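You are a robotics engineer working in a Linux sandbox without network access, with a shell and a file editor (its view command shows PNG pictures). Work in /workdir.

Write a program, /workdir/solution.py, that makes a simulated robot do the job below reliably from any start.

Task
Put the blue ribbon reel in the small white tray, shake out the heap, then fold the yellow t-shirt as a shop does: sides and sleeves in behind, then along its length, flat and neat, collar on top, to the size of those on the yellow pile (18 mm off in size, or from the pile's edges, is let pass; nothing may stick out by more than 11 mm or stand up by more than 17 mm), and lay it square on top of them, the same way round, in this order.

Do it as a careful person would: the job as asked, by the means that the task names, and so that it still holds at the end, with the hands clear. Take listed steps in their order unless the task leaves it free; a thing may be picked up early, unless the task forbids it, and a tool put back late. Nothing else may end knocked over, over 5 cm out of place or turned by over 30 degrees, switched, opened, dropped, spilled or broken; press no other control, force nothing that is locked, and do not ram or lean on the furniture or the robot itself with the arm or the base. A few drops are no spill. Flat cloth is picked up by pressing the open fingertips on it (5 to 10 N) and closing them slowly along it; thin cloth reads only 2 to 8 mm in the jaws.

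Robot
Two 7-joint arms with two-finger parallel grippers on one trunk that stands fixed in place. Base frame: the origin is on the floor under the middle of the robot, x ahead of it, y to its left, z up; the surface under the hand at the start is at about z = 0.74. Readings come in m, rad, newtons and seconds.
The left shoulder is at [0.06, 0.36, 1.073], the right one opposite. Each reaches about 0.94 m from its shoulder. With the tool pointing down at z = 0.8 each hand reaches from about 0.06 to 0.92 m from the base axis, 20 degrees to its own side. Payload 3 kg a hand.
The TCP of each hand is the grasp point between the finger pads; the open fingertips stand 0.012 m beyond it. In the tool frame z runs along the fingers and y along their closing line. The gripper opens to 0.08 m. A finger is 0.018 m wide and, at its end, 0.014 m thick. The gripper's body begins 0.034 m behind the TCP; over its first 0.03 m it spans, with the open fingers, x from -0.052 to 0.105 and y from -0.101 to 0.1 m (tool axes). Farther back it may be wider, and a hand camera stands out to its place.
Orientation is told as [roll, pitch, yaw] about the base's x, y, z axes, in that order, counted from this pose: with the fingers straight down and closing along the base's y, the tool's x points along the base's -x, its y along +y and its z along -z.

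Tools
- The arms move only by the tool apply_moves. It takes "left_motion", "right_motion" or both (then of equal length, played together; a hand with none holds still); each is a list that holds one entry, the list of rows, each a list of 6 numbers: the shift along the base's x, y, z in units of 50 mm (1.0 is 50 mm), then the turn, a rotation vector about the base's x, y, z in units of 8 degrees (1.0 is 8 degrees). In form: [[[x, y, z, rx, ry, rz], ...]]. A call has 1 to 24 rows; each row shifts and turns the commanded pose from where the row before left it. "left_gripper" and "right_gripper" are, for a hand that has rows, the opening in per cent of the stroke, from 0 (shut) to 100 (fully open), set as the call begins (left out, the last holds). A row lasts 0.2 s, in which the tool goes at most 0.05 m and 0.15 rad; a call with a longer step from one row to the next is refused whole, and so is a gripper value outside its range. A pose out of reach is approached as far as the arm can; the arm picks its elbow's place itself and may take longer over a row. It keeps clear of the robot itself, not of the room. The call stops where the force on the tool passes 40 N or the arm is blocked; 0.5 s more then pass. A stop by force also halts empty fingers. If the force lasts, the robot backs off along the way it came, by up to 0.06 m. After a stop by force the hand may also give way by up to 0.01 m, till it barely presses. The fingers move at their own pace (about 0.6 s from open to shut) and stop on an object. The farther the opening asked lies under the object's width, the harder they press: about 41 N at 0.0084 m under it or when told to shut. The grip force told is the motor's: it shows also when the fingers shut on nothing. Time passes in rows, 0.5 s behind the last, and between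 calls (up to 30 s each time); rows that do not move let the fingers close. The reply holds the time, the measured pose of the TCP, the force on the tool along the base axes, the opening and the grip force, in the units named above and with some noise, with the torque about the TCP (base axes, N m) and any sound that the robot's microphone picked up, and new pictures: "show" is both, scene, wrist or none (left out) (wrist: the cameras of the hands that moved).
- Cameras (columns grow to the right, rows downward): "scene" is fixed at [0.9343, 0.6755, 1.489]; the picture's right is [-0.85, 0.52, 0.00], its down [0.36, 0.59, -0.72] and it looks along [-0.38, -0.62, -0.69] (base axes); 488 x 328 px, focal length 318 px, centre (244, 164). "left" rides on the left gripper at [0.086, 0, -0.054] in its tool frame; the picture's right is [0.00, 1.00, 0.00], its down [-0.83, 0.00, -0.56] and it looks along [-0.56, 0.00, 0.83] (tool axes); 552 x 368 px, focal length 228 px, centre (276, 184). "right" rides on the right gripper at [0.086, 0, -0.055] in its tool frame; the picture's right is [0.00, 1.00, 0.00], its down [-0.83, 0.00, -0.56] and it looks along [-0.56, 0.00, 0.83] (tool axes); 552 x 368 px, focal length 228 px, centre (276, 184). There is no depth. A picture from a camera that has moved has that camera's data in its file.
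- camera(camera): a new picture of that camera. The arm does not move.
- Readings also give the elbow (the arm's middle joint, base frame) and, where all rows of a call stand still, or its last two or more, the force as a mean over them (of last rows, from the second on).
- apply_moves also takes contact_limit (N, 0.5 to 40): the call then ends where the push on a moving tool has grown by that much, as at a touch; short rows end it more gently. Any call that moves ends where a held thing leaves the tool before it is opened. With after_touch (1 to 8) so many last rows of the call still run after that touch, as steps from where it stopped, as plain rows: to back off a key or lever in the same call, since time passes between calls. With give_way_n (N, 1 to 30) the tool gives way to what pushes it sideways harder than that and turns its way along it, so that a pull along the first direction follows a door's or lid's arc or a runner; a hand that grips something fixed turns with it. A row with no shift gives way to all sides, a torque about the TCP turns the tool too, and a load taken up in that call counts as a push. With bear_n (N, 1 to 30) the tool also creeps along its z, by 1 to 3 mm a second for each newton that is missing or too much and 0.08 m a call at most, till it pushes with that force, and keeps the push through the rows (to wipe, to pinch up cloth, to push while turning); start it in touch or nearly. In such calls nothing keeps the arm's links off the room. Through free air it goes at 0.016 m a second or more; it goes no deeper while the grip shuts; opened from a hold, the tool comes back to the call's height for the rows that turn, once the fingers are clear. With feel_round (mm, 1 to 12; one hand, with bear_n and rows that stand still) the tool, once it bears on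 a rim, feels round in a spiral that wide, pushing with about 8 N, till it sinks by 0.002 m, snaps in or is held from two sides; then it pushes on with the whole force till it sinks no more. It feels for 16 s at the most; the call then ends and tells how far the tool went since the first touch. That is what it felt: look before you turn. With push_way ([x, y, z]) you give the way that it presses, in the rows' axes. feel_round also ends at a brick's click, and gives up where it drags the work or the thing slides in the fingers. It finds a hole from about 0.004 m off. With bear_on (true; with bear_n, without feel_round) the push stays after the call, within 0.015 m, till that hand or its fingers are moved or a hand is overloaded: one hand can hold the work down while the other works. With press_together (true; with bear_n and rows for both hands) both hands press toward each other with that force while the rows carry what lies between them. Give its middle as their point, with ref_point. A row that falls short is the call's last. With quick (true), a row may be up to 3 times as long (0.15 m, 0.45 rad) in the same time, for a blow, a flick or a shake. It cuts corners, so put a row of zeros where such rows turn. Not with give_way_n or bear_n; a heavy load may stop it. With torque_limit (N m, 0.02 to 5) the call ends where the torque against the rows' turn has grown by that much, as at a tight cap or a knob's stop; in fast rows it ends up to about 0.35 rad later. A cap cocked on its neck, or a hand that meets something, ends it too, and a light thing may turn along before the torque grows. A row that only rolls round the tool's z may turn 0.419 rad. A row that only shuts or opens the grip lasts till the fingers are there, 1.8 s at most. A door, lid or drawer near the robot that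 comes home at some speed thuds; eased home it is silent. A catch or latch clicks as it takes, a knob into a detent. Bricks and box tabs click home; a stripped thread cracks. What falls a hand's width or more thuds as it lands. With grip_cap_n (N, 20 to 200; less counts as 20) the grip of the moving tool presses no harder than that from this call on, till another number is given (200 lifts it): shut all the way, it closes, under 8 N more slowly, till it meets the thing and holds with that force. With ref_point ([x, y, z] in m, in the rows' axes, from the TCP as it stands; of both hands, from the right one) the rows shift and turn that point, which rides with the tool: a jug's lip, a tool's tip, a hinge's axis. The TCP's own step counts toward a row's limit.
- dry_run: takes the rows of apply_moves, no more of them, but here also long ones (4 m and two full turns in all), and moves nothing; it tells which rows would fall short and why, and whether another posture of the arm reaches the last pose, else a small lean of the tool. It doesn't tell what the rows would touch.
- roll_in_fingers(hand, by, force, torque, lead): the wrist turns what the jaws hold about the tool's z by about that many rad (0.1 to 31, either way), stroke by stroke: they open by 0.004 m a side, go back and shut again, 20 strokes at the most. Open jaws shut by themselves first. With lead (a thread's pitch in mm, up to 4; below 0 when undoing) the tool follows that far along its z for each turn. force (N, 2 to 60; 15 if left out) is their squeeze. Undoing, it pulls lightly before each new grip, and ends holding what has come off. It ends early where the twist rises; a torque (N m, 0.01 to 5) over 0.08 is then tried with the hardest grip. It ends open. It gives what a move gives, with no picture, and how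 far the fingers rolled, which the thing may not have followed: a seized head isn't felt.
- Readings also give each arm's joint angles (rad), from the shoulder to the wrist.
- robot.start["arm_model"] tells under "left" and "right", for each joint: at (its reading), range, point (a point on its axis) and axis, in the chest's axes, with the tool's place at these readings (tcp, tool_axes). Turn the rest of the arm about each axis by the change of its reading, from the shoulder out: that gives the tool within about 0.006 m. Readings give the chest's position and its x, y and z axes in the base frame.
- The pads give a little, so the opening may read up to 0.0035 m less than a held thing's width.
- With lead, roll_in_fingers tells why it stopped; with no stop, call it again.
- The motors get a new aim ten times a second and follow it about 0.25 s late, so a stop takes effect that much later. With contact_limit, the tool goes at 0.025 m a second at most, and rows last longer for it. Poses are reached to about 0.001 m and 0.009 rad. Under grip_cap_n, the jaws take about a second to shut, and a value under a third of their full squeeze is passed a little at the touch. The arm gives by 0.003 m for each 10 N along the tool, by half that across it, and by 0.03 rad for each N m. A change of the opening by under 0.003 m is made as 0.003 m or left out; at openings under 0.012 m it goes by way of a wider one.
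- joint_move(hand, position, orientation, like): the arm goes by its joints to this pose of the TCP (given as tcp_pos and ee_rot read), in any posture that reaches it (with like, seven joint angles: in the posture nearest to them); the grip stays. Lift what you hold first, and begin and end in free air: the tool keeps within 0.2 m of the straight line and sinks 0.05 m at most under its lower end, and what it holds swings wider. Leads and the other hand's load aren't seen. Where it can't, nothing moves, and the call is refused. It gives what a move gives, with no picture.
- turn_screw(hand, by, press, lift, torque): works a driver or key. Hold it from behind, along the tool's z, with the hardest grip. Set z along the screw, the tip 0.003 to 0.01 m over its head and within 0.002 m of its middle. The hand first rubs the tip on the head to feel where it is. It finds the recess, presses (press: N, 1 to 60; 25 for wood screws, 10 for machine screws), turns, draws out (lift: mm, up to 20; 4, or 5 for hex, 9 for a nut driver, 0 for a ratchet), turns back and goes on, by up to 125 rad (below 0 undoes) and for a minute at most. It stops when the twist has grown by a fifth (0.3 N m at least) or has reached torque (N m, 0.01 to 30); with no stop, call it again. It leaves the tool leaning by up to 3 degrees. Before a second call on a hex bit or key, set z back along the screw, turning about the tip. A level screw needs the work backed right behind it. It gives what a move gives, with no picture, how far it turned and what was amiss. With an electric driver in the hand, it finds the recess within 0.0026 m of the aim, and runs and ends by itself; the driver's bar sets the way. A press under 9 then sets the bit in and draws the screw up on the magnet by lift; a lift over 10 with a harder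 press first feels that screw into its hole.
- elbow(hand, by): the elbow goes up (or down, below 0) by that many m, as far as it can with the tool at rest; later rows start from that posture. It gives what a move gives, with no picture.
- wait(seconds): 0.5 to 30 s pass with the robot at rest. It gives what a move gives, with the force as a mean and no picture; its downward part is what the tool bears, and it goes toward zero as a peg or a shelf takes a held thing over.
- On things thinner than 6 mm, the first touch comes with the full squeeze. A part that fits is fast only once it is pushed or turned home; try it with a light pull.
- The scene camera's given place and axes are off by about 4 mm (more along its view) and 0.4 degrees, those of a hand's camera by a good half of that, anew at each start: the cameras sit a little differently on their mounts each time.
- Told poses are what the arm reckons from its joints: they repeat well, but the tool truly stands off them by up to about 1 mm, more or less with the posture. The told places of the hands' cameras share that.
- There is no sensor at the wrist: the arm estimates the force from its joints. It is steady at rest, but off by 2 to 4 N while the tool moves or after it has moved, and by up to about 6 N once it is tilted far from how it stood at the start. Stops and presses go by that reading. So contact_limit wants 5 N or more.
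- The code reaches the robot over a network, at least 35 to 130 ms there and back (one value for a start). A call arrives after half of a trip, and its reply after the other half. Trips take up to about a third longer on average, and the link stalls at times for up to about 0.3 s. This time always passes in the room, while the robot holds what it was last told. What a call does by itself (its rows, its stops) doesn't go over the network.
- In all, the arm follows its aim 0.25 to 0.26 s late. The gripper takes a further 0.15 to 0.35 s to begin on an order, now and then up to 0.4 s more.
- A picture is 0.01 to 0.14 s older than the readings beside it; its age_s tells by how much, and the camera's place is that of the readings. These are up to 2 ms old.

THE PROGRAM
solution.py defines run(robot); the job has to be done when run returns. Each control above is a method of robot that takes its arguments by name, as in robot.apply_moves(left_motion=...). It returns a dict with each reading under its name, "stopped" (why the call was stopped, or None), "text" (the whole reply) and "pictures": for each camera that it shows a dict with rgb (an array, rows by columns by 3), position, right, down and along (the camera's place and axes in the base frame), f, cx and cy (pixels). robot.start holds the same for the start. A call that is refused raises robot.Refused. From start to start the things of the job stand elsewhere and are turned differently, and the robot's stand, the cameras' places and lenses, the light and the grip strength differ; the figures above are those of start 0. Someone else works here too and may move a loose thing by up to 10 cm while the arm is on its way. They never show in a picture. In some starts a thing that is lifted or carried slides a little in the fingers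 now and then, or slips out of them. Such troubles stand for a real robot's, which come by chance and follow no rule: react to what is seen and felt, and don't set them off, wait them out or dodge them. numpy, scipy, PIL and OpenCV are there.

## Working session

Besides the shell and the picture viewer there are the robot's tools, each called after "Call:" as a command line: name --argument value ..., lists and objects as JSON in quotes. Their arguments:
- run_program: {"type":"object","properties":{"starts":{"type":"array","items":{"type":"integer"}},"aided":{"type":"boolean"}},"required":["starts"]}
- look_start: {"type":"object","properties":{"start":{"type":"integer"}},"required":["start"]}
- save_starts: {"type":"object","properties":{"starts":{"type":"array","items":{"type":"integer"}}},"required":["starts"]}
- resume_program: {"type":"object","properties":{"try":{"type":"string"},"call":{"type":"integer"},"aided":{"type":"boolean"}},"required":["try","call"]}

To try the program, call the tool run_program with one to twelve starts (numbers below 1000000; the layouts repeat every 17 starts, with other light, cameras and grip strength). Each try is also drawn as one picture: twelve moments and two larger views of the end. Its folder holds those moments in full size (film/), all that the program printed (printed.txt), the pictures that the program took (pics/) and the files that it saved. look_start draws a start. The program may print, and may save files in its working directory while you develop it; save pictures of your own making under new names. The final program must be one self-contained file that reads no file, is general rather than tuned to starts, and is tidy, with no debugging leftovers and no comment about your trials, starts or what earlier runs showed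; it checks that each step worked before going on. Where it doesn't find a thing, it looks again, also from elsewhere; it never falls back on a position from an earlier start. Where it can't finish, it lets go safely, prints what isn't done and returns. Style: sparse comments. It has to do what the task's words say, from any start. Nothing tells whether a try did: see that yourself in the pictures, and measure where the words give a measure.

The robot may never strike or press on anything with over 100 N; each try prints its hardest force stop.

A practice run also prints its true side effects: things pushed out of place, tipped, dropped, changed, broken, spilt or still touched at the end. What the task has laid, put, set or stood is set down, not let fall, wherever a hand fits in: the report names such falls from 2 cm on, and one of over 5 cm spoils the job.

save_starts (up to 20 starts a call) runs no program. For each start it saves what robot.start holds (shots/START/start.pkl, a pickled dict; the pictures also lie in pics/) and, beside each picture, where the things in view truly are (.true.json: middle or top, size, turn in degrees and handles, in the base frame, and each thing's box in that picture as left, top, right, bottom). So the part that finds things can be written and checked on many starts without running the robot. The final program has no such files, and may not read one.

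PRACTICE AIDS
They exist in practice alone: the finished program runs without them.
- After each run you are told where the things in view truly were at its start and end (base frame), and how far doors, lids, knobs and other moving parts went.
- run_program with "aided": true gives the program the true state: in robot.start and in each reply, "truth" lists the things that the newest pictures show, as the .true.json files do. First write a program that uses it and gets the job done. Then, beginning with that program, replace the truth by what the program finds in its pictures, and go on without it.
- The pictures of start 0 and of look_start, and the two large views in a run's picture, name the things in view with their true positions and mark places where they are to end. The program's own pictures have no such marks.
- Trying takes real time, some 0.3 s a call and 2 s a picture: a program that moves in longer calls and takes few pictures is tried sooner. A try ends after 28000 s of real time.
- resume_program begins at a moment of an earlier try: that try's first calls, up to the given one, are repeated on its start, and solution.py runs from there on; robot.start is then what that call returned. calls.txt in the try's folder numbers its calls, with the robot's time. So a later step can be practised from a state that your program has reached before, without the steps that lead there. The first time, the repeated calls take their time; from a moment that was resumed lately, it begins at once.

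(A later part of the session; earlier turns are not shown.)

View /tmp/a.png

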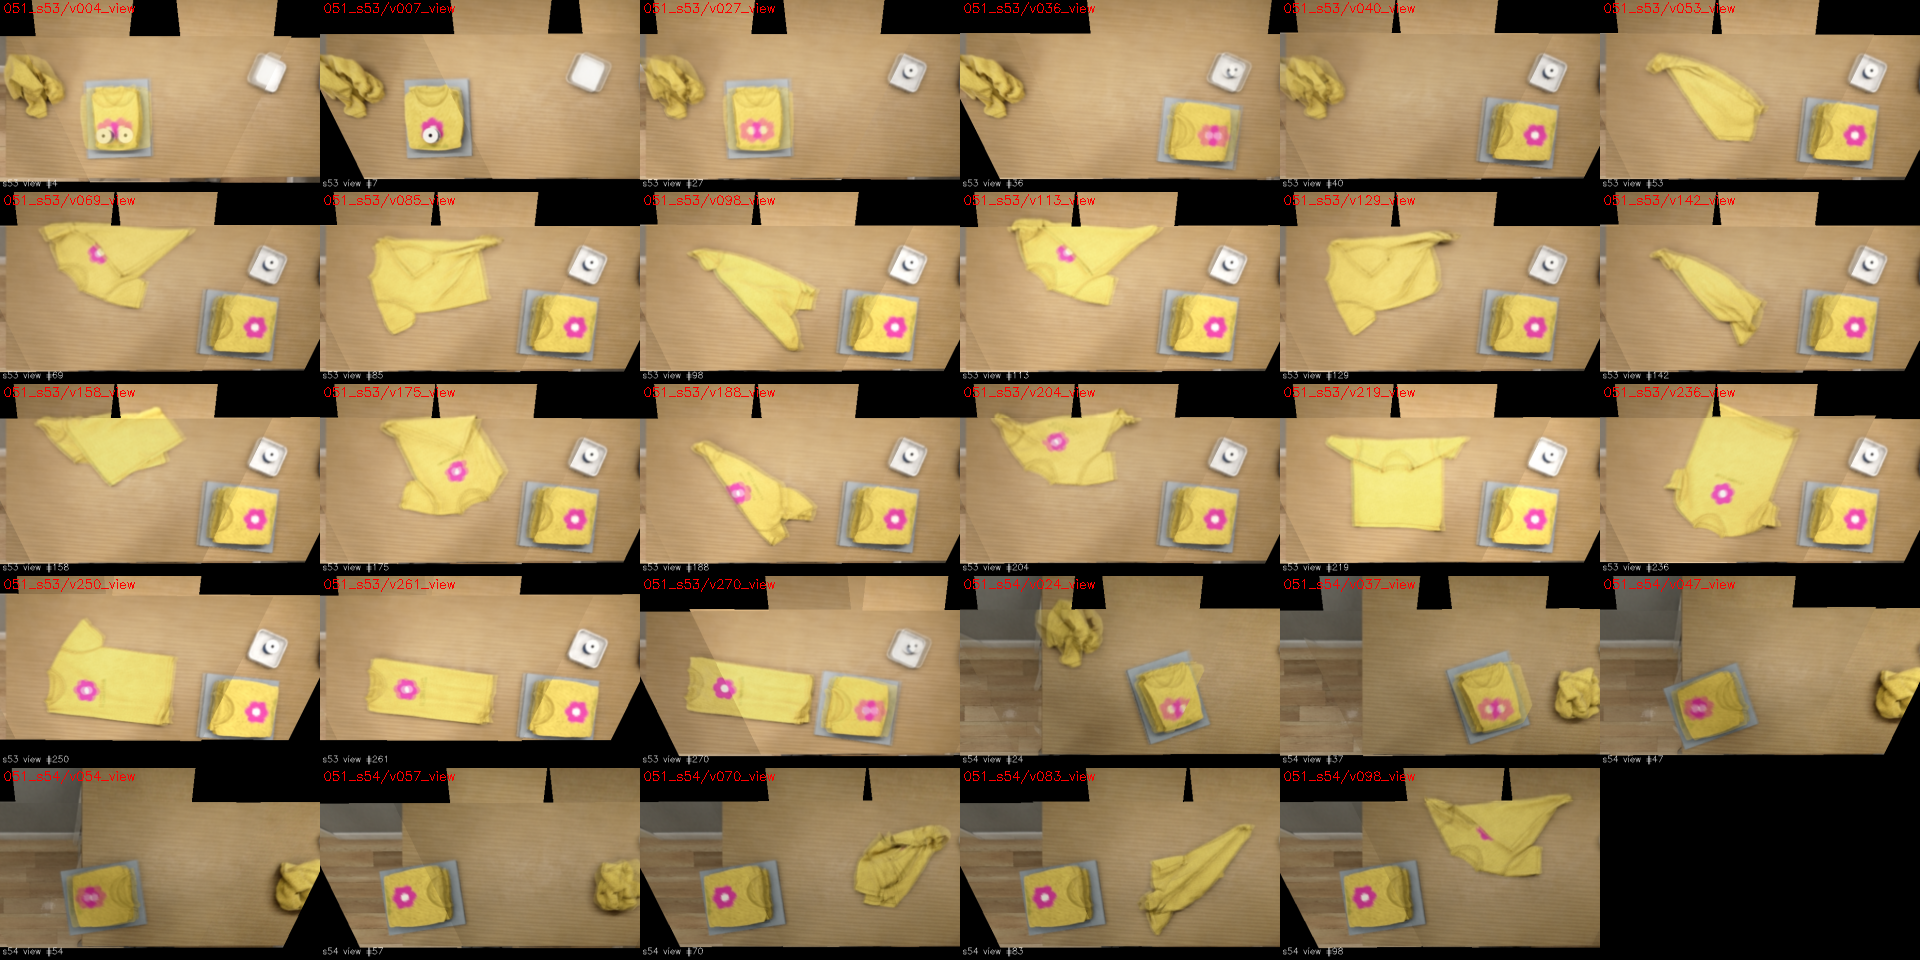

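```bash
cd /workdir; wc -l src/*.py; cat src/a_motion.py
```

```text
  305 src/a_motion.py
  207 src/b_vision.py
  152 src/c_cloth.py
  348 src/d_bench.py
  415 src/e_shirt.py
   30 src/f_run.py
 1457 total
"""Put the reel in the tray, shake out the yellow t-shirt, fold it and lay it on the pile."""
from collections import namedtuple
from itertools import product

import cv2
import numpy as np
from scipy.spatial import cKDTree
from scipy.spatial.distance import cdist
from scipy.spatial.transform import Rotation

HANDS = ("left", "right")
SIDE = {"left": 1, "right": -1}
TABLE = 0.74
# The lower front edge of the shelf over the table: how far behind the table's near edge, and how high.
SHELF = np.array([0.475, 1.435])
TIP = 0.012
UP = np.array([0.0, 0.0, 1.0])
STILL = np.zeros(6)
ROW_UNITS = np.array([0.05] * 3 + [np.radians(8)] * 3)


class Trouble(Exception):
    """A step did not work out."""


def other(hand):
    return "left" if hand == "right" else "right"


def hand_on(side):
    return "left" if side > 0 else "right"


def heading(degrees):
    return np.array([np.cos(np.radians(degrees)), np.sin(np.radians(degrees))])


def bearing(vector):
    return float(np.degrees(np.arctan2(vector[1], vector[0])))


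def length(vectors):
    return np.linalg.norm(vectors, axis=-1)


def unit(vector):
    return np.asarray(vector, float) / np.maximum(length(vector), 1e-9)[..., None]


def wrap(degrees, period=360):
    return (degrees + period / 2) % period - period / 2


def at(point, z):
    return np.array([point[0], point[1], z])


def turned(yaw=0.0, lean=0.0, towards=None):
    """Tool turned by yaw, its fingers leaning towards a bearing (by default that of the yaw)."""
    towards = yaw if towards is None else towards
    return Rotation.from_euler("ZYZ", np.stack(np.broadcast_arrays(towards, -lean, yaw - towards), -1), degrees=True)


def from_shoulder(hand, point):
    return np.asarray(point) - np.array([0.06, 0.36 * SIDE[hand], 1.073])[:np.shape(point)[-1]]


def posture(hand, point, rotation):
    """Distance from shoulder to wrist, and the angle between forearm and tool."""
    axis = rotation.apply(-UP)
    flange = from_shoulder(hand, point) - 0.21 * axis
    axial = np.sum(flange * axis, -1)
    radial = length(flange - axial[..., None] * axis) - 0.088
    span = np.hypot(axial, radial)
    return span, np.arctan2(radial, axial) - elbow_angle(span)


def elbow_angle(span):
    return np.arccos(np.clip((span ** 2 + 0.0476) / (0.786 * span), -1, 1))


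def strain(hand, point, rotation):
    """How near the arm is to being stretched out or doubled up in a pose; 1 is its limit."""
    span, bend = posture(hand, point, rotation)
    return np.max([span / 0.7, 1.315 - span / 0.7, 0.915 - bend / 3.5], 0)


def bulk(hand, points, rotations):
    """Balls (centres, radius) that cover forearm and hand in each of the poses, with the elbow up."""
    up, jaw = rotations.apply(UP), rotations.apply([0, 0.075, 0])
    flange = forearm = from_shoulder(hand, points) + 0.21 * up
    for _ in range(4):
        left = unit(np.cross(up, forearm))
        wrist = flange + 0.088 * np.cross(up, left)
        slope = np.arcsin(unit(wrist)[:, 2:]) - elbow_angle(length(wrist))[:, None] - 0.21
        forearm = np.cos(slope) * unit(wrist * [1, 1, 0]) + np.sin(slope) * UP
    wrist += points - from_shoulder(hand, points)
    inner = -SIDE[hand] * left
    return ([(wrist, 0.05), (wrist + 0.06 * inner, 0.05), (points + 0.07 * up, 0.04)]
            + [(wrist - back * forearm, 0.06) for back in (0.22, 0.3)]
            + [(wrist + 0.08 * inner - back * forearm, 0.032) for back in (0.06, 0.12, 0.18)]
            + [(points + height * up, 0.045) for height in (0.12, 0.18, 0.25)]
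            + [(points + 0.07 * up + end * jaw, 0.056) for end in (-1, 1)])


def room_between(first, second):
    """The least gap between two arms, for every pairing of their poses."""
    return np.min([cdist(one, two) - radius - second_radius for (one, radius), (two, second_radius) in product(first, second)], 0)


def tandem(tips, yaws, sideways, before=None):
    """Poses with the two hands' fingertips close together, leaning so that both arms have room and are at ease."""
    poses, margins, balls, costs = [], [], [], []
    for hand in HANDS:
        leans, tilts = np.array(list(product(range(-27, 28, 3), range(-sideways[hand], sideways[hand] + 1, 4)))).T
        rotations = turned(0, tilts, yaws[hand] + 90) * turned(yaws[hand], leans)
        points = tips[hand] + TIP * rotations.apply(UP)
        span, bend = posture(hand, points, rotations)
        poses.append((points, rotations))
        margins.append(np.min([(span - 0.245) / 0.03, (0.715 - span) / 0.015, (bend - 0.26) / 0.2], 0))
        balls.append(bulk(hand, points, rotations))
        change = 0 if before is None else np.degrees((rotations * before[hand][1].inv()).magnitude())
        costs.append(1e-4 * (leans ** 2 + tilts ** 2 + 2 * change ** 2))
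    margin = np.minimum(np.minimum.outer(*margins), (room_between(*balls) - 0.005) / 0.02)
    best = np.unravel_index(np.argmax(np.minimum(margin, 2) - np.add.outer(*costs)), margin.shape)
    return {hand: (points[index], rotations[index]) for hand, (points, rotations), index in zip(HANDS, poses, best)}


def level(hand, point, yaw, best=0, least=-34, most=18):
    """Pose with both fingertips at one height, leaning as near to the best as the arm allows."""
    leans = np.arange(least, most + 1)
    costs = np.maximum(strain(hand, point, turned(yaw, leans)), 0.98) + 2e-4 * np.abs(leans - best)
    return np.asarray(point, float), turned(yaw, leans[np.argmin(costs)])


def stage_of(hand, point, rotation):
    """A pose as place, lean and yaw, the yaw counted the way round that the wrist can go."""
    axis = rotation.apply(UP)
    lean = unit(np.cross(UP, axis)) * np.arccos(np.clip(axis[2], -1, 1))
    yaw = np.degrees((Rotation.from_rotvec(-lean) * rotation).as_rotvec()[2])
    middle = -40 * SIDE[hand]
    return np.r_[point, lean[:2], np.radians(middle + wrap(yaw - middle))]


def rotation_of(stages):
    return Rotation.from_rotvec(stages[..., 3:] * [1, 1, 0]) * Rotation.from_rotvec(stages[..., 3:] * [0, 0, 1])


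def headroom(balls, near):
    """The least gap between an arm and the shelf, in each of its poses."""
    return np.min([length(np.maximum(SHELF + [near, 0] - centres[:, ::2], 0)) - radius for centres, radius in balls], 0)


def eased(hand, stage, near):
    """The stage, leaned to or from the shoulder as far as the arm and the shelf need."""
    out = unit(from_shoulder(hand, stage[:2]))
    extra = np.radians(np.arange(-35, 55, 0.5))
    choices = stage + np.outer(extra, [0, 0, 0, out[1], -out[0], 0])
    rotations = rotation_of(choices)
    costs = np.maximum(strain(hand, stage[:3], rotations), 0.985) + 1e-3 * np.abs(extra)
    if stage[2] > TABLE + 0.3 and stage[0] > near + 0.25:
        costs += 4 * np.maximum(0.03 - headroom(bulk(hand, choices[:, :3], rotations), near), 0)
    return choices[np.argmin(costs)]


def rows_between(stages):
    turns = rotation_of(stages)
    return np.hstack([np.diff(stages[:, :3], axis=0), (turns[1:] * turns[:-1].inv()).as_rotvec()])


def lifted(poses, z):
    return {hand: (at(point, z), rotation) for hand, (point, rotation) in poses.items()}


class Arms:
    """Moves, grips and pictures. A station is {hand: (point, rotation or None)} in base coordinates."""

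    def __init__(self, robot):
        self.robot = robot
        self.near = 0.2
        self.state = robot.wait(seconds=0.5)

    def position(self, hand):
        return np.array(self.state[hand + "_tcp_pos"])

    def rotation(self, hand):
        return Rotation.from_euler("xyz", self.state[hand + "_ee_rot"])

    def gap(self, hand):
        return self.state[hand + "_finger_gap"]

    def holding(self, hands):
        return all(0.0008 < self.gap(hand) < 0.02 for hand in hands)

    def command(self, control, **arguments):
        try:
            self.state = control(**arguments)
        except self.robot.Refused as refusal:
            raise Trouble(f"a move was refused: {refusal}") from refusal

    def picture(self, camera):
        return self.robot.camera(camera=camera)["pictures"][camera]

    def play(self, rows, grip=None, **options):
        """Run rows (m, rad) for one or both hands; returns why they were stopped, if they were."""
        for hand, steps in rows.items():
            options[hand + "_motion"] = [(np.array(steps) / ROW_UNITS).tolist()]
            if grip is not None:
                options[hand + "_gripper"] = float(grip)
        self.command(self.robot.apply_moves, **options)
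        return self.state["stopped"]

    def track(self, stations, step):
        """Stages for each hand from where it is through the stations, one for each row."""
        now = {hand: stage_of(hand, self.position(hand), self.rotation(hand)) for hand in stations[0]}
        track = {hand: [stage] for hand, stage in now.items()}
        for station in stations:
            legs = {}
            for hand, (point, rotation) in station.items():
                goal = np.r_[point, now[hand][3:]] if rotation is None else stage_of(hand, point, rotation)
                between = np.linspace(now[hand], goal, 13)[1:]
                legs[hand] = np.array([track[hand][-1]] + [eased(hand, stage, self.near) for stage in between])
                now[hand] = goal
            rows = np.array([rows_between(leg) for leg in legs.values()])
            effort = np.maximum(length(rows[..., :3]) / step, length(rows[..., 3:]) / 0.135).max(0)
            spent = np.r_[0, np.cumsum(effort + 1e-6)]
            marks = np.linspace(0, spent[-1], int(np.ceil(spent[-1])) + 1)[1:]
            for hand, leg in legs.items():
                track[hand] += list(np.column_stack([np.interp(marks, spent, values) for values in leg.T]))
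        return {hand: np.array(stages) for hand, stages in track.items()}

    def move(self, *stations, grip=None, step=0.047):
        """Go through the stations and check the arrival."""
        track = self.track(stations, step)
        for first in range(0, max(map(len, track.values())) - 1, 24):
            part = {hand: stages[first:first + 25] for hand, stages in track.items()}
            stopped = self.play({hand: rows_between(stages) for hand, stages in part.items()}, grip)
            if stopped:
                raise Trouble(f"a move was stopped: {stopped}")
            for hand, stages in part.items():
                twist = (rotation_of(stages[-1]) * self.rotation(hand).inv()).magnitude()
                if length(stages[-1, :3] - self.position(hand)) > 0.015 or twist > 0.25:
                    raise Trouble(f"the {hand} hand did not arrive")

    def carry(self, *stations, step=0.047):
        self.move(*stations, step=step)
        if not self.holding(stations[0]):
            raise Trouble("the shirt slipped out of a hand")

    def shifted(self, shift, hands=HANDS):
        return {hand: (self.position(hand) + shift, None) for hand in hands}

    def grip(self, hands, opening, rows=4, **options):
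        return self.play({hand: [STILL] * rows for hand in hands}, opening, **options)

    def rise(self, hands, z, grip=None):
        low = {hand: (at(self.position(hand), z), None) for hand in hands if self.position(hand)[2] < z - 0.01}
        if low:
            self.move(low, grip=grip)

    def right_elbows(self):
        """Bring elbows that have wandered sideways back over their arms."""
        for hand in HANDS:
            across = heading(bearing(from_shoulder(hand, self.position(hand))) + 90)
            if abs(from_shoulder(hand, self.state[hand + "_elbow"])[:2] @ across) > 0.06:
                self.command(self.robot.elbow, hand=hand, by=0.3)

    def reset(self, hand):
        """Take the arm by its joints to a plain posture in front of its shoulder."""
        try:
            self.state = self.robot.joint_move(hand=hand, position=[0.5, 0.36 * SIDE[hand], 1.07],
                                               orientation=[0, 0, 0], like=[0, -0.3, 0, 2.4, 0, 1.0, 0])
        except self.robot.Refused as refusal:
            print(f"The {hand} arm keeps its posture: {refusal}")

    def pinch(self, poses, opening, clear=0.011, force=7):
        """Press the open fingertips on the cloth and close them along it."""
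        def above(height):
            return {hand: (point + rotation.apply(UP) * height / rotation.apply(UP)[2], rotation)
                    for hand, (point, rotation) in poses.items()}

        self.move(above(0.11), above(clear + 0.025), above(clear + 0.01), above(clear), grip=opening)
        for _ in range(10):
            self.grip(poses, None, bear_n=force)
            if all(self.state[hand + "_ft_force"][2] > 5 or self.position(hand)[2] < point[2] + 0.004
                   for hand, (point, _) in poses.items()):
                break
        self.grip(poses, 0, bear_n=force)

    def take(self, poses, opening, clear=0.011):
        """Pinch the cloth; a hand that gets less than front and back of it has a second go, a little harder."""
        self.pinch(poses, opening, clear)
        thin = {hand: pose for hand, pose in poses.items() if self.gap(hand) < 0.0029}
        if thin:
            self.grip(thin, opening)
            self.pinch(thin, opening + 5, clear, 9)
        if not self.holding(poses):
            raise Trouble("a pinch came up empty")

    def shake(self, hands, times=2):
        swing = np.array([0.05, 0, 0.075, 0, 0, 0])
        rows = [-swing, STILL, swing, STILL] * times + [STILL] * 2
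        self.play({hand: rows for hand in hands}, quick=True)
        if not self.holding(hands):
            raise Trouble("the shirt slipped out of a hand")
```

```bash
cd /workdir; cat src/b_vision.py
```

```text
CELL = 0.002
ORIGIN = np.array([0.1, -1.2])
SHAPE = (560, 1020)
GRID = ORIGIN + CELL * np.stack(np.indices(SHAPE), -1)
MAT_SIZE = np.array([0.30, 0.25])
PILE_SIZE = np.array([0.244, 0.215])
PILE_TOP = TABLE + 0.049
TRAY_FLOOR = TABLE + 0.004
REEL_HEIGHT = 0.022
CORNERS = np.array([[1, 1], [-1, 1], [-1, -1], [1, -1]])

Box = namedtuple("Box", "centre yaw size")


def cells(points):
    """Base points as (column, row) of the map."""
    return ((np.asarray(points) - ORIGIN) / CELL)[..., ::-1]


def places(columns_rows):
    return ORIGIN + CELL * np.asarray(columns_rows, float)[..., ::-1]


def disc(radius):
    size = 2 * int(round(radius / CELL)) + 1
    return cv2.getStructuringElement(cv2.MORPH_ELLIPSE, (size, size))


def grown(mask, by):
    change = cv2.dilate if by > 0 else cv2.erode
    return change(mask.astype("u1"), disc(abs(by))) > 0


def painted(polygon):
    mask = np.zeros(SHAPE, "u1")
    cv2.fillPoly(mask, [np.round(cells(polygon) * 8).astype("i4")], 1, shift=3)
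    return mask > 0


def axes(yaw):
    return np.array([heading(yaw), heading(yaw + 90)])


def corners(box, margin=0.0):
    return placed(box, CORNERS * (box.size / 2 + margin))


def outlines(mask, least=0.0):
    """Outlines of a mask's patches in base coordinates, the largest first."""
    found = cv2.findContours(mask.astype("u1"), cv2.RETR_EXTERNAL, cv2.CHAIN_APPROX_NONE)[0]
    found = [line for line in found if cv2.contourArea(line) * CELL ** 2 > least]
    return [places(line[:, 0]) for line in sorted(found, key=cv2.contourArea, reverse=True)]


def bounds(points, yaw):
    local = points @ axes(yaw).T
    low, high = local.min(0), local.max(0)
    return Box((low + high) / 2 @ axes(yaw), yaw, high - low)


def enclosing(points, near_yaw=0.0):
    """The least rectangle round the points, its yaw within 45 degrees of the one given."""
    yaw = cv2.minAreaRect(np.asarray(points, "f4"))[2]
    return bounds(points, near_yaw + wrap(yaw - near_yaw, 90))


def local(frame, points):
    return (np.asarray(points) - frame.centre) @ axes(frame.yaw).T


def placed(frame, points):
    return frame.centre + np.asarray(points) @ axes(frame.yaw)


def distance_to(box, points):
    return length(np.maximum(np.abs(local(box, points)) - box.size / 2, 0))


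def along(polygon, step):
    """Evenly spaced points round a polygon and its outward normals there."""
    closed = np.vstack([polygon, polygon[:1]])
    run = np.r_[0, np.cumsum(length(np.diff(closed, axis=0)))]
    points = np.column_stack([np.interp(np.arange(0, run[-1], step), run, closed[:, k]) for k in (0, 1)])
    reach = max(1, int(round(0.008 / step)))
    tangents = np.roll(points, -reach, 0) - np.roll(points, reach, 0)
    normals = tangents[:, ::-1] * [1, -1] / np.maximum(length(tangents), 1e-9)[:, None]
    return points, normals * np.sign(np.sum(normals * (points - points.mean(0))))


def settle(edge, line, centre, yaw):
    """Draw a shape's edge (points, normals) onto a seen outline; also tells how much of it then matches."""
    seen, normals = along(line, 0.003)
    tree = cKDTree(np.hstack([seen, 0.025 * normals]))
    for limit in (0.03, 0.03, 0.025, 0.02, 0.02, 0.015, 0.015, 0.012, 0.012):
        points, outward = centre + edge[0] @ axes(yaw), edge[1] @ axes(yaw)
        distance, index = tree.query(np.hstack([points, 0.025 * outward]))
        weight = np.clip(1 - (distance / limit) ** 2, 0, 1)
        pivot = points.mean(0)
        arm = points - pivot
        slopes = np.column_stack([outward, arm[:, 0] * outward[:, 1] - arm[:, 1] * outward[:, 0]])
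        errors = np.sum((seen[index] - points) * outward, axis=1)
        normal = (slopes.T * weight) @ slopes + np.diag([0.5, 0.5, 0.005])
        change = np.linalg.solve(normal, (slopes.T * weight) @ errors)
        turn = np.degrees(change[2])
        centre, yaw = pivot + change[:2] + (centre - pivot) @ axes(turn), yaw + turn
    return centre, wrap(yaw), np.mean(distance < 0.015)


class Map:
    """A wrist picture as it falls on a level plane, sorted by colour."""

    def __init__(self, picture, z, held=False):
        offset = np.dstack([GRID, np.full(SHAPE, z)]) - picture["position"]
        depth = np.maximum(offset @ picture["along"], 1e-6)
        right, down = offset @ picture["right"] / depth, offset @ picture["down"] / depth
        column = picture["cx"] + picture["f"] * right - 0.5
        row = picture["cy"] + picture["f"] * down - 0.5
        height, width = picture["rgb"].shape[:2]
        fingers = down > 0.07 if held else (down > 0.24) & (np.abs(right) > 0.27)
        self.seen = (column > 1) & (column < width - 2) & (row > 1) & (row < height - 2) & ~fingers
        smooth = cv2.GaussianBlur(picture["rgb"].astype("f4"), (0, 0), 0.7)
        self.rgb = cv2.remap(smooth, column.astype("f4"), row.astype("f4"), cv2.INTER_LINEAR)
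        self.log = np.log(self.rgb + 4)
        self.warm = self.log[..., 1] - self.log[..., 2]
        self.green = self.log[..., 1] - self.log[..., 0]
        self.yellowness = np.minimum(self.warm + 2 * self.green, self.warm - 0.2)
        self.yellow = self.seen & (self.yellowness > 0.21)
        self.pink = self.seen & (self.warm < 0) & (self.green < -0.45)
        self.grey = self.seen & (np.abs(self.warm) < 0.25) & (np.abs(self.green) < 0.17)
        self.light = self.rgb.min(2)


def agreed(maps, test):
    """Where every map that sees a place passes the test."""
    passed = [test(view) | ~view.seen for view in maps]
    return np.all(passed, 0) & np.any([view.seen for view in maps], 0)


def find_pile(picture):
    """The mat (its yaw towards the collars), the middle of the top shirt and how sure that is; or None."""
    low, high = Map(picture, TABLE + 0.008), Map(picture, PILE_TOP - 0.004)
    found = []
    for line in outlines(low.yellow | low.pink, 0.025):
        patch = painted(cv2.convexHull(line.astype("f4"))[:, 0])
        tops = outlines((high.yellow | high.pink) & grown(patch, 0.03), 0.02)
        if not tops or low.grey[grown(patch, 0.012) & ~grown(patch, 0.004)].mean() < 0.25:
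            continue
        top = enclosing(tops[0])
        whole = grown(patch, 0.005) | (low.grey & grown(patch, 0.06))
        rim = outlines(grown(grown(whole, -0.005), 0.005))[0]
        shape = corners(Box(np.zeros(2), 0, MAT_SIZE))
        centre, yaw, match = max((settle(along(shape, 0.006), rim, top.centre, top.yaw + turn) for turn in (0, 90)),
                                 key=lambda fit: fit[2])
        flower = high.pink & painted(corners(top))
        if flower.sum() > 100 and match > 0.5:
            if (GRID[flower].mean(0) - top.centre) @ heading(yaw) > 0:
                yaw = wrap(yaw + 180)
            found.append((Box(centre, yaw, MAT_SIZE), bounds(tops[0], yaw).centre, match))
    return max(found, key=lambda pile: pile[2], default=None)


def find_edge(maps, axis, span, stretch):
    """The first clear line across an axis on the way through span, seen along stretch."""
    index = np.arange(*np.round((np.array(span) - ORIGIN[axis]) / CELL).astype(int),
                      1 if span[1] > span[0] else -1)
    first, last = np.round((np.array(stretch) - ORIGIN[1 - axis]) / CELL).astype(int)
    hits = looks = 0
    for view in maps:
        log, seen = np.moveaxis(view.log, axis, 0), np.moveaxis(view.seen, axis, 0)
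        log = cv2.blur(np.ascontiguousarray(log), (9, 3))
        change = (log[index + 4] - log[index - 4])[:, first:last]
        valid = (seen[index + 5] & seen[index - 5])[:, first:last]
        size = np.abs(change[..., 1] - change[..., 2]) + 0.5 * np.abs(change[..., 1])
        hits = hits + (np.minimum(size / 0.12, 1) * valid).sum(1)
        looks = looks + valid.sum(1)
    score = hits / np.maximum(looks, 60)
    if score.max() < 0.5:
        return None
    start = int(np.argmax(score > 0.85 * score.max()))
    return ORIGIN[axis] + CELL * index[start + int(np.argmax(score[start:start + 8]))]


def find_reel(picture, z, region):
    """Middle of the white flange with its dark bore, and how clearly it shows."""
    view = Map(picture, z)
    light = cv2.blur(view.light, (3, 3))
    flange = np.full(SHAPE, 255, "f4")
    for angle in range(0, 360, 30):
        shift = np.round(0.016 * heading(angle) / CELL).astype(int)
        flange = np.minimum(flange, np.roll(light * view.seen, shift, (0, 1)))
    score = np.where(region & view.seen, (flange - light) / np.percentile(light[view.seen], 99.9), 0)
    best = np.unravel_index(np.argmax(score), SHAPE)
    return GRID[best], score[best]


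def find_tray(picture, region, held=False):
    view = Map(picture, TABLE + 0.016, held)
    white = view.grey & region
    found = []
    for line in outlines(grown(grown(white, 0.006), -0.006), 0.007):
        box = enclosing(line)
        inside = painted(corners(box, -0.01))
        if np.abs(box.size - 0.12).max() < 0.025 and view.seen[painted(corners(box))].mean() > 0.9:
            found.append((np.median(view.light[inside]), box))
    return max(found, key=lambda item: item[0])[1] if found else None
```

```bash
cd /workdir; cat src/c_cloth.py
```

```text
# Half the outline of the flat shirt: from its middle towards the collar, and sideways.
HALF_SHIRT = np.array([[0.225, 0.0], [0.2375, 0.055], [0.196, 0.155], [0.108, 0.263], [0.035, 0.21],
                       [0.05, 0.173], [-0.2375, 0.168], [-0.2375, 0.0]])
SHIRT = np.vstack([HALF_SHIRT, HALF_SHIRT[-2:0:-1] * [1, -1]])
SHIRT_LENGTH = 0.485
# The side folds at hem and shoulder, a little narrower than the pile since they spread in the last fold.
ENDS = np.array([-0.2375, 0.221])
FOLDS = np.array([0.094, 0.097])
WIDTHS = 2 * (FOLDS + 0.004)
# Places to hold it by: where they lie on the outline, and which way is outwards there.
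MARKS = {"hem": ([ENDS[0], FOLDS[0]], [-1, 0]), "shoulder": ([ENDS[1], FOLDS[1]], [1, 0]),
         "corner": ([-0.2375, 0.168], [-1, 1]), "cuff": ([0.108, 0.263], [0.1, 1])}
PRINT = np.array([0.082, 0.0])
INSET = 0.018

Lie = namedtuple("Lie", "centre yaw match overlap")
Grasp = namedtuple("Grasp", "own spot doubt")


def area(mask):
    return mask.sum() * CELL ** 2


def covered(mask, points):
    columns, rows = np.round(cells(points)).astype(int).T
    return mask[np.clip(rows, 0, SHAPE[0] - 1), np.clip(columns, 0, SHAPE[1] - 1)]


def sharpness(mask, points):
    """How little cloth lies round each of the points."""
    kernel = disc(0.05).astype("f4")
    return 1 - covered(cv2.filter2D(mask.astype("f4"), -1, kernel / kernel.sum()), points)


def sleeve_tips(mask):
    """Where the outline has a notch, as at an armpit, the nearer of the two tips beside it."""
    line = outlines(mask)[0]
    hull = np.sort(cv2.convexHull(line.astype("f4"), returnPoints=False)[:, 0])
    tips = []
    for first, last in zip(hull, np.r_[hull[1:], hull[0] + len(line)]):
        bay = line.take(range(first, last + 1), 0, mode="wrap")
        depth = np.abs((bay - bay[0]) @ heading(bearing(bay[-1] - bay[0]) + 90))
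        if depth.max() > 0.025:
            tips.append(min(bay[[0, -1]], key=lambda tip: length(tip - bay[depth.argmax()])))
    return tips


def inside_tip(mask, point):
    """Where to pinch the corner of the cloth that lies at a point of its outline."""
    cloth = GRID[mask]
    return point + 0.023 * unit(cloth[length(cloth - point) < 0.04].mean(0) - point)


def inside_edge(mask, point, outward):
    """Where to pinch the edge of the cloth that lies about at a point."""
    probes = point + np.outer(np.arange(-0.08, 0.08, 0.001), outward)
    probes = probes[covered(mask, probes)]
    return probes[-1] - INSET * outward if len(probes) else point


def farthest(line, direction):
    return line[np.argmax(line @ unit(direction))]


def folded(side):
    """Outline of the shirt with one side folded away."""
    shape = SHIRT.copy()
    shape[:, 1] = side * np.minimum(side * shape[:, 1], np.interp(shape[:, 0], ENDS, WIDTHS / 2))
    return shape


def settled_lie(mask, shape, centre, yaw):
    centre, yaw, match = settle(along(shape, 0.006), outlines(mask)[0], centre, yaw)
    flat = painted(centre + shape @ axes(yaw))
    return Lie(centre, yaw, match, (flat & mask).sum() / (flat | mask).sum())


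def fit_shirt(mask, shape=SHIRT):
    """The way a flat shirt would lie to match most of the patch's outline."""
    coarse, size = 3 * CELL, 60
    small = cv2.resize(mask[:558].astype("f4"), None, fx=1 / 3, fy=1 / 3, interpolation=cv2.INTER_AREA)
    trials = []
    for yaw in range(0, 360, 6):
        flat = np.zeros((2 * size + 1,) * 2, "u1")
        cv2.fillPoly(flat, [np.round(shape @ axes(yaw) / coarse + size)[:, ::-1].astype("i4")], 1)
        flat = flat.astype("f4")
        pattern = 1.06 * flat - cv2.GaussianBlur(flat, (0, 0), 3)
        score = cv2.matchTemplate(np.pad(small, size), pattern, cv2.TM_CCORR)
        place = np.array(np.unravel_index(score.argmax(), score.shape))
        trials.append((score.max(), ORIGIN + CELL + coarse * place, yaw))
    trials.sort(key=lambda trial: -trial[0])
    lies = [settled_lie(mask, shape, centre, yaw) for _, centre, yaw in trials[:12]]
    return max(lies, key=lambda lie: lie.match + lie.overlap)


def shows_print(flower, lie):
    return area(flower & (length(GRID - placed(lie, PRINT)) < 0.085)) > 0.0001


def find_grasp(mask, lie, mark, side):
    """Where to pinch a mark of the shirt, going by the outline round about it."""
    point, outward = np.array(MARKS[mark]) * [1, side]
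    line = outlines(mask)[0]
    points, normals = along(SHIRT, 0.004)
    close = length(points - point) < (0.15 if mark == "shoulder" else 0.11)
    near = Lie(*settle((points[close], normals[close]), line, lie.centre, lie.yaw), lie.overlap)
    guess, way = placed(near, point), unit(outward) @ axes(near.yaw)
    if mark in ("shoulder", "hem"):
        spot = inside_edge(mask, guess, way)
    else:
        spot = inside_tip(mask, line[np.argmax(line @ way - 0.5 * length(line - guess))])
    own = point - INSET * unit(outward)
    return Grasp(own, spot, 1 - near.match + 5 * length(spot - placed(near, own)))


def edge_line(mask, frame, side, stretch=(-0.2, 0.17)):
    """Slope and offset, within a frame, of the cloth's edge on one side, and how far it strays from straight."""
    points = local(frame, outlines(mask)[0])
    points = points[(points[:, 1] * side > 0.04) & (points[:, 0] > stretch[0]) & (points[:, 0] < stretch[1])]
    if len(points) < 20:
        raise Trouble("an edge of the shirt was not found")
    fit = np.polyfit(*points.T, 1)
    return fit, np.abs(np.polyval(fit, points[:, 0]) - points[:, 1]).max()


def find_strip(mask, yaw):
    """The shirt with both sides folded in, provided that it is straight and of the right size."""
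    line = outlines(mask)[0]
    box = enclosing(line, yaw)
    (upper, stray_up), (lower, stray_down) = (edge_line(mask, box, side) for side in (1, -1))
    slope, offset = (upper + lower) / 2
    strip = Box(placed(box, [0, offset]), box.yaw + np.degrees(slope), np.array([box.size[0], (upper - lower)[1]]))
    beyond = np.abs(local(strip, line)[:, 1]).max() - WIDTHS.max() / 2
    misfit = np.abs(np.polyval(upper - lower, ENDS) - WIDTHS).max()
    if max(stray_up, stray_down, beyond) > 0.012 or misfit > 0.015 or strip.size[0] < SHIRT_LENGTH - 0.025:
        raise Trouble("the sides are not folded neatly")
    return strip


def packet_errors(pictures, pile):
    """By how much the folded shirt overhangs the pile, exceeds its size and has its print out of place."""
    maps = [Map(picture, PILE_TOP + 0.014) for picture in pictures]
    around = painted(corners(pile, 0.06))
    cloth = agreed(maps, lambda view: view.yellow | view.pink) & around
    flower = agreed(maps, lambda view: view.pink) & around
    if area(flower) < 0.002:
        raise Trouble("the shirt does not lie face up on the pile")
    points = local(pile, outlines(grown(grown(cloth, -0.002), 0.002))[0])
    return ((np.abs(points) - PILE_SIZE / 2).max(), (np.ptp(points, axis=0) - PILE_SIZE).max(),
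            np.abs(local(pile, GRID[flower].mean(0)) - PRINT + [PILE_SIZE[0] / 2, 0]).max())
```

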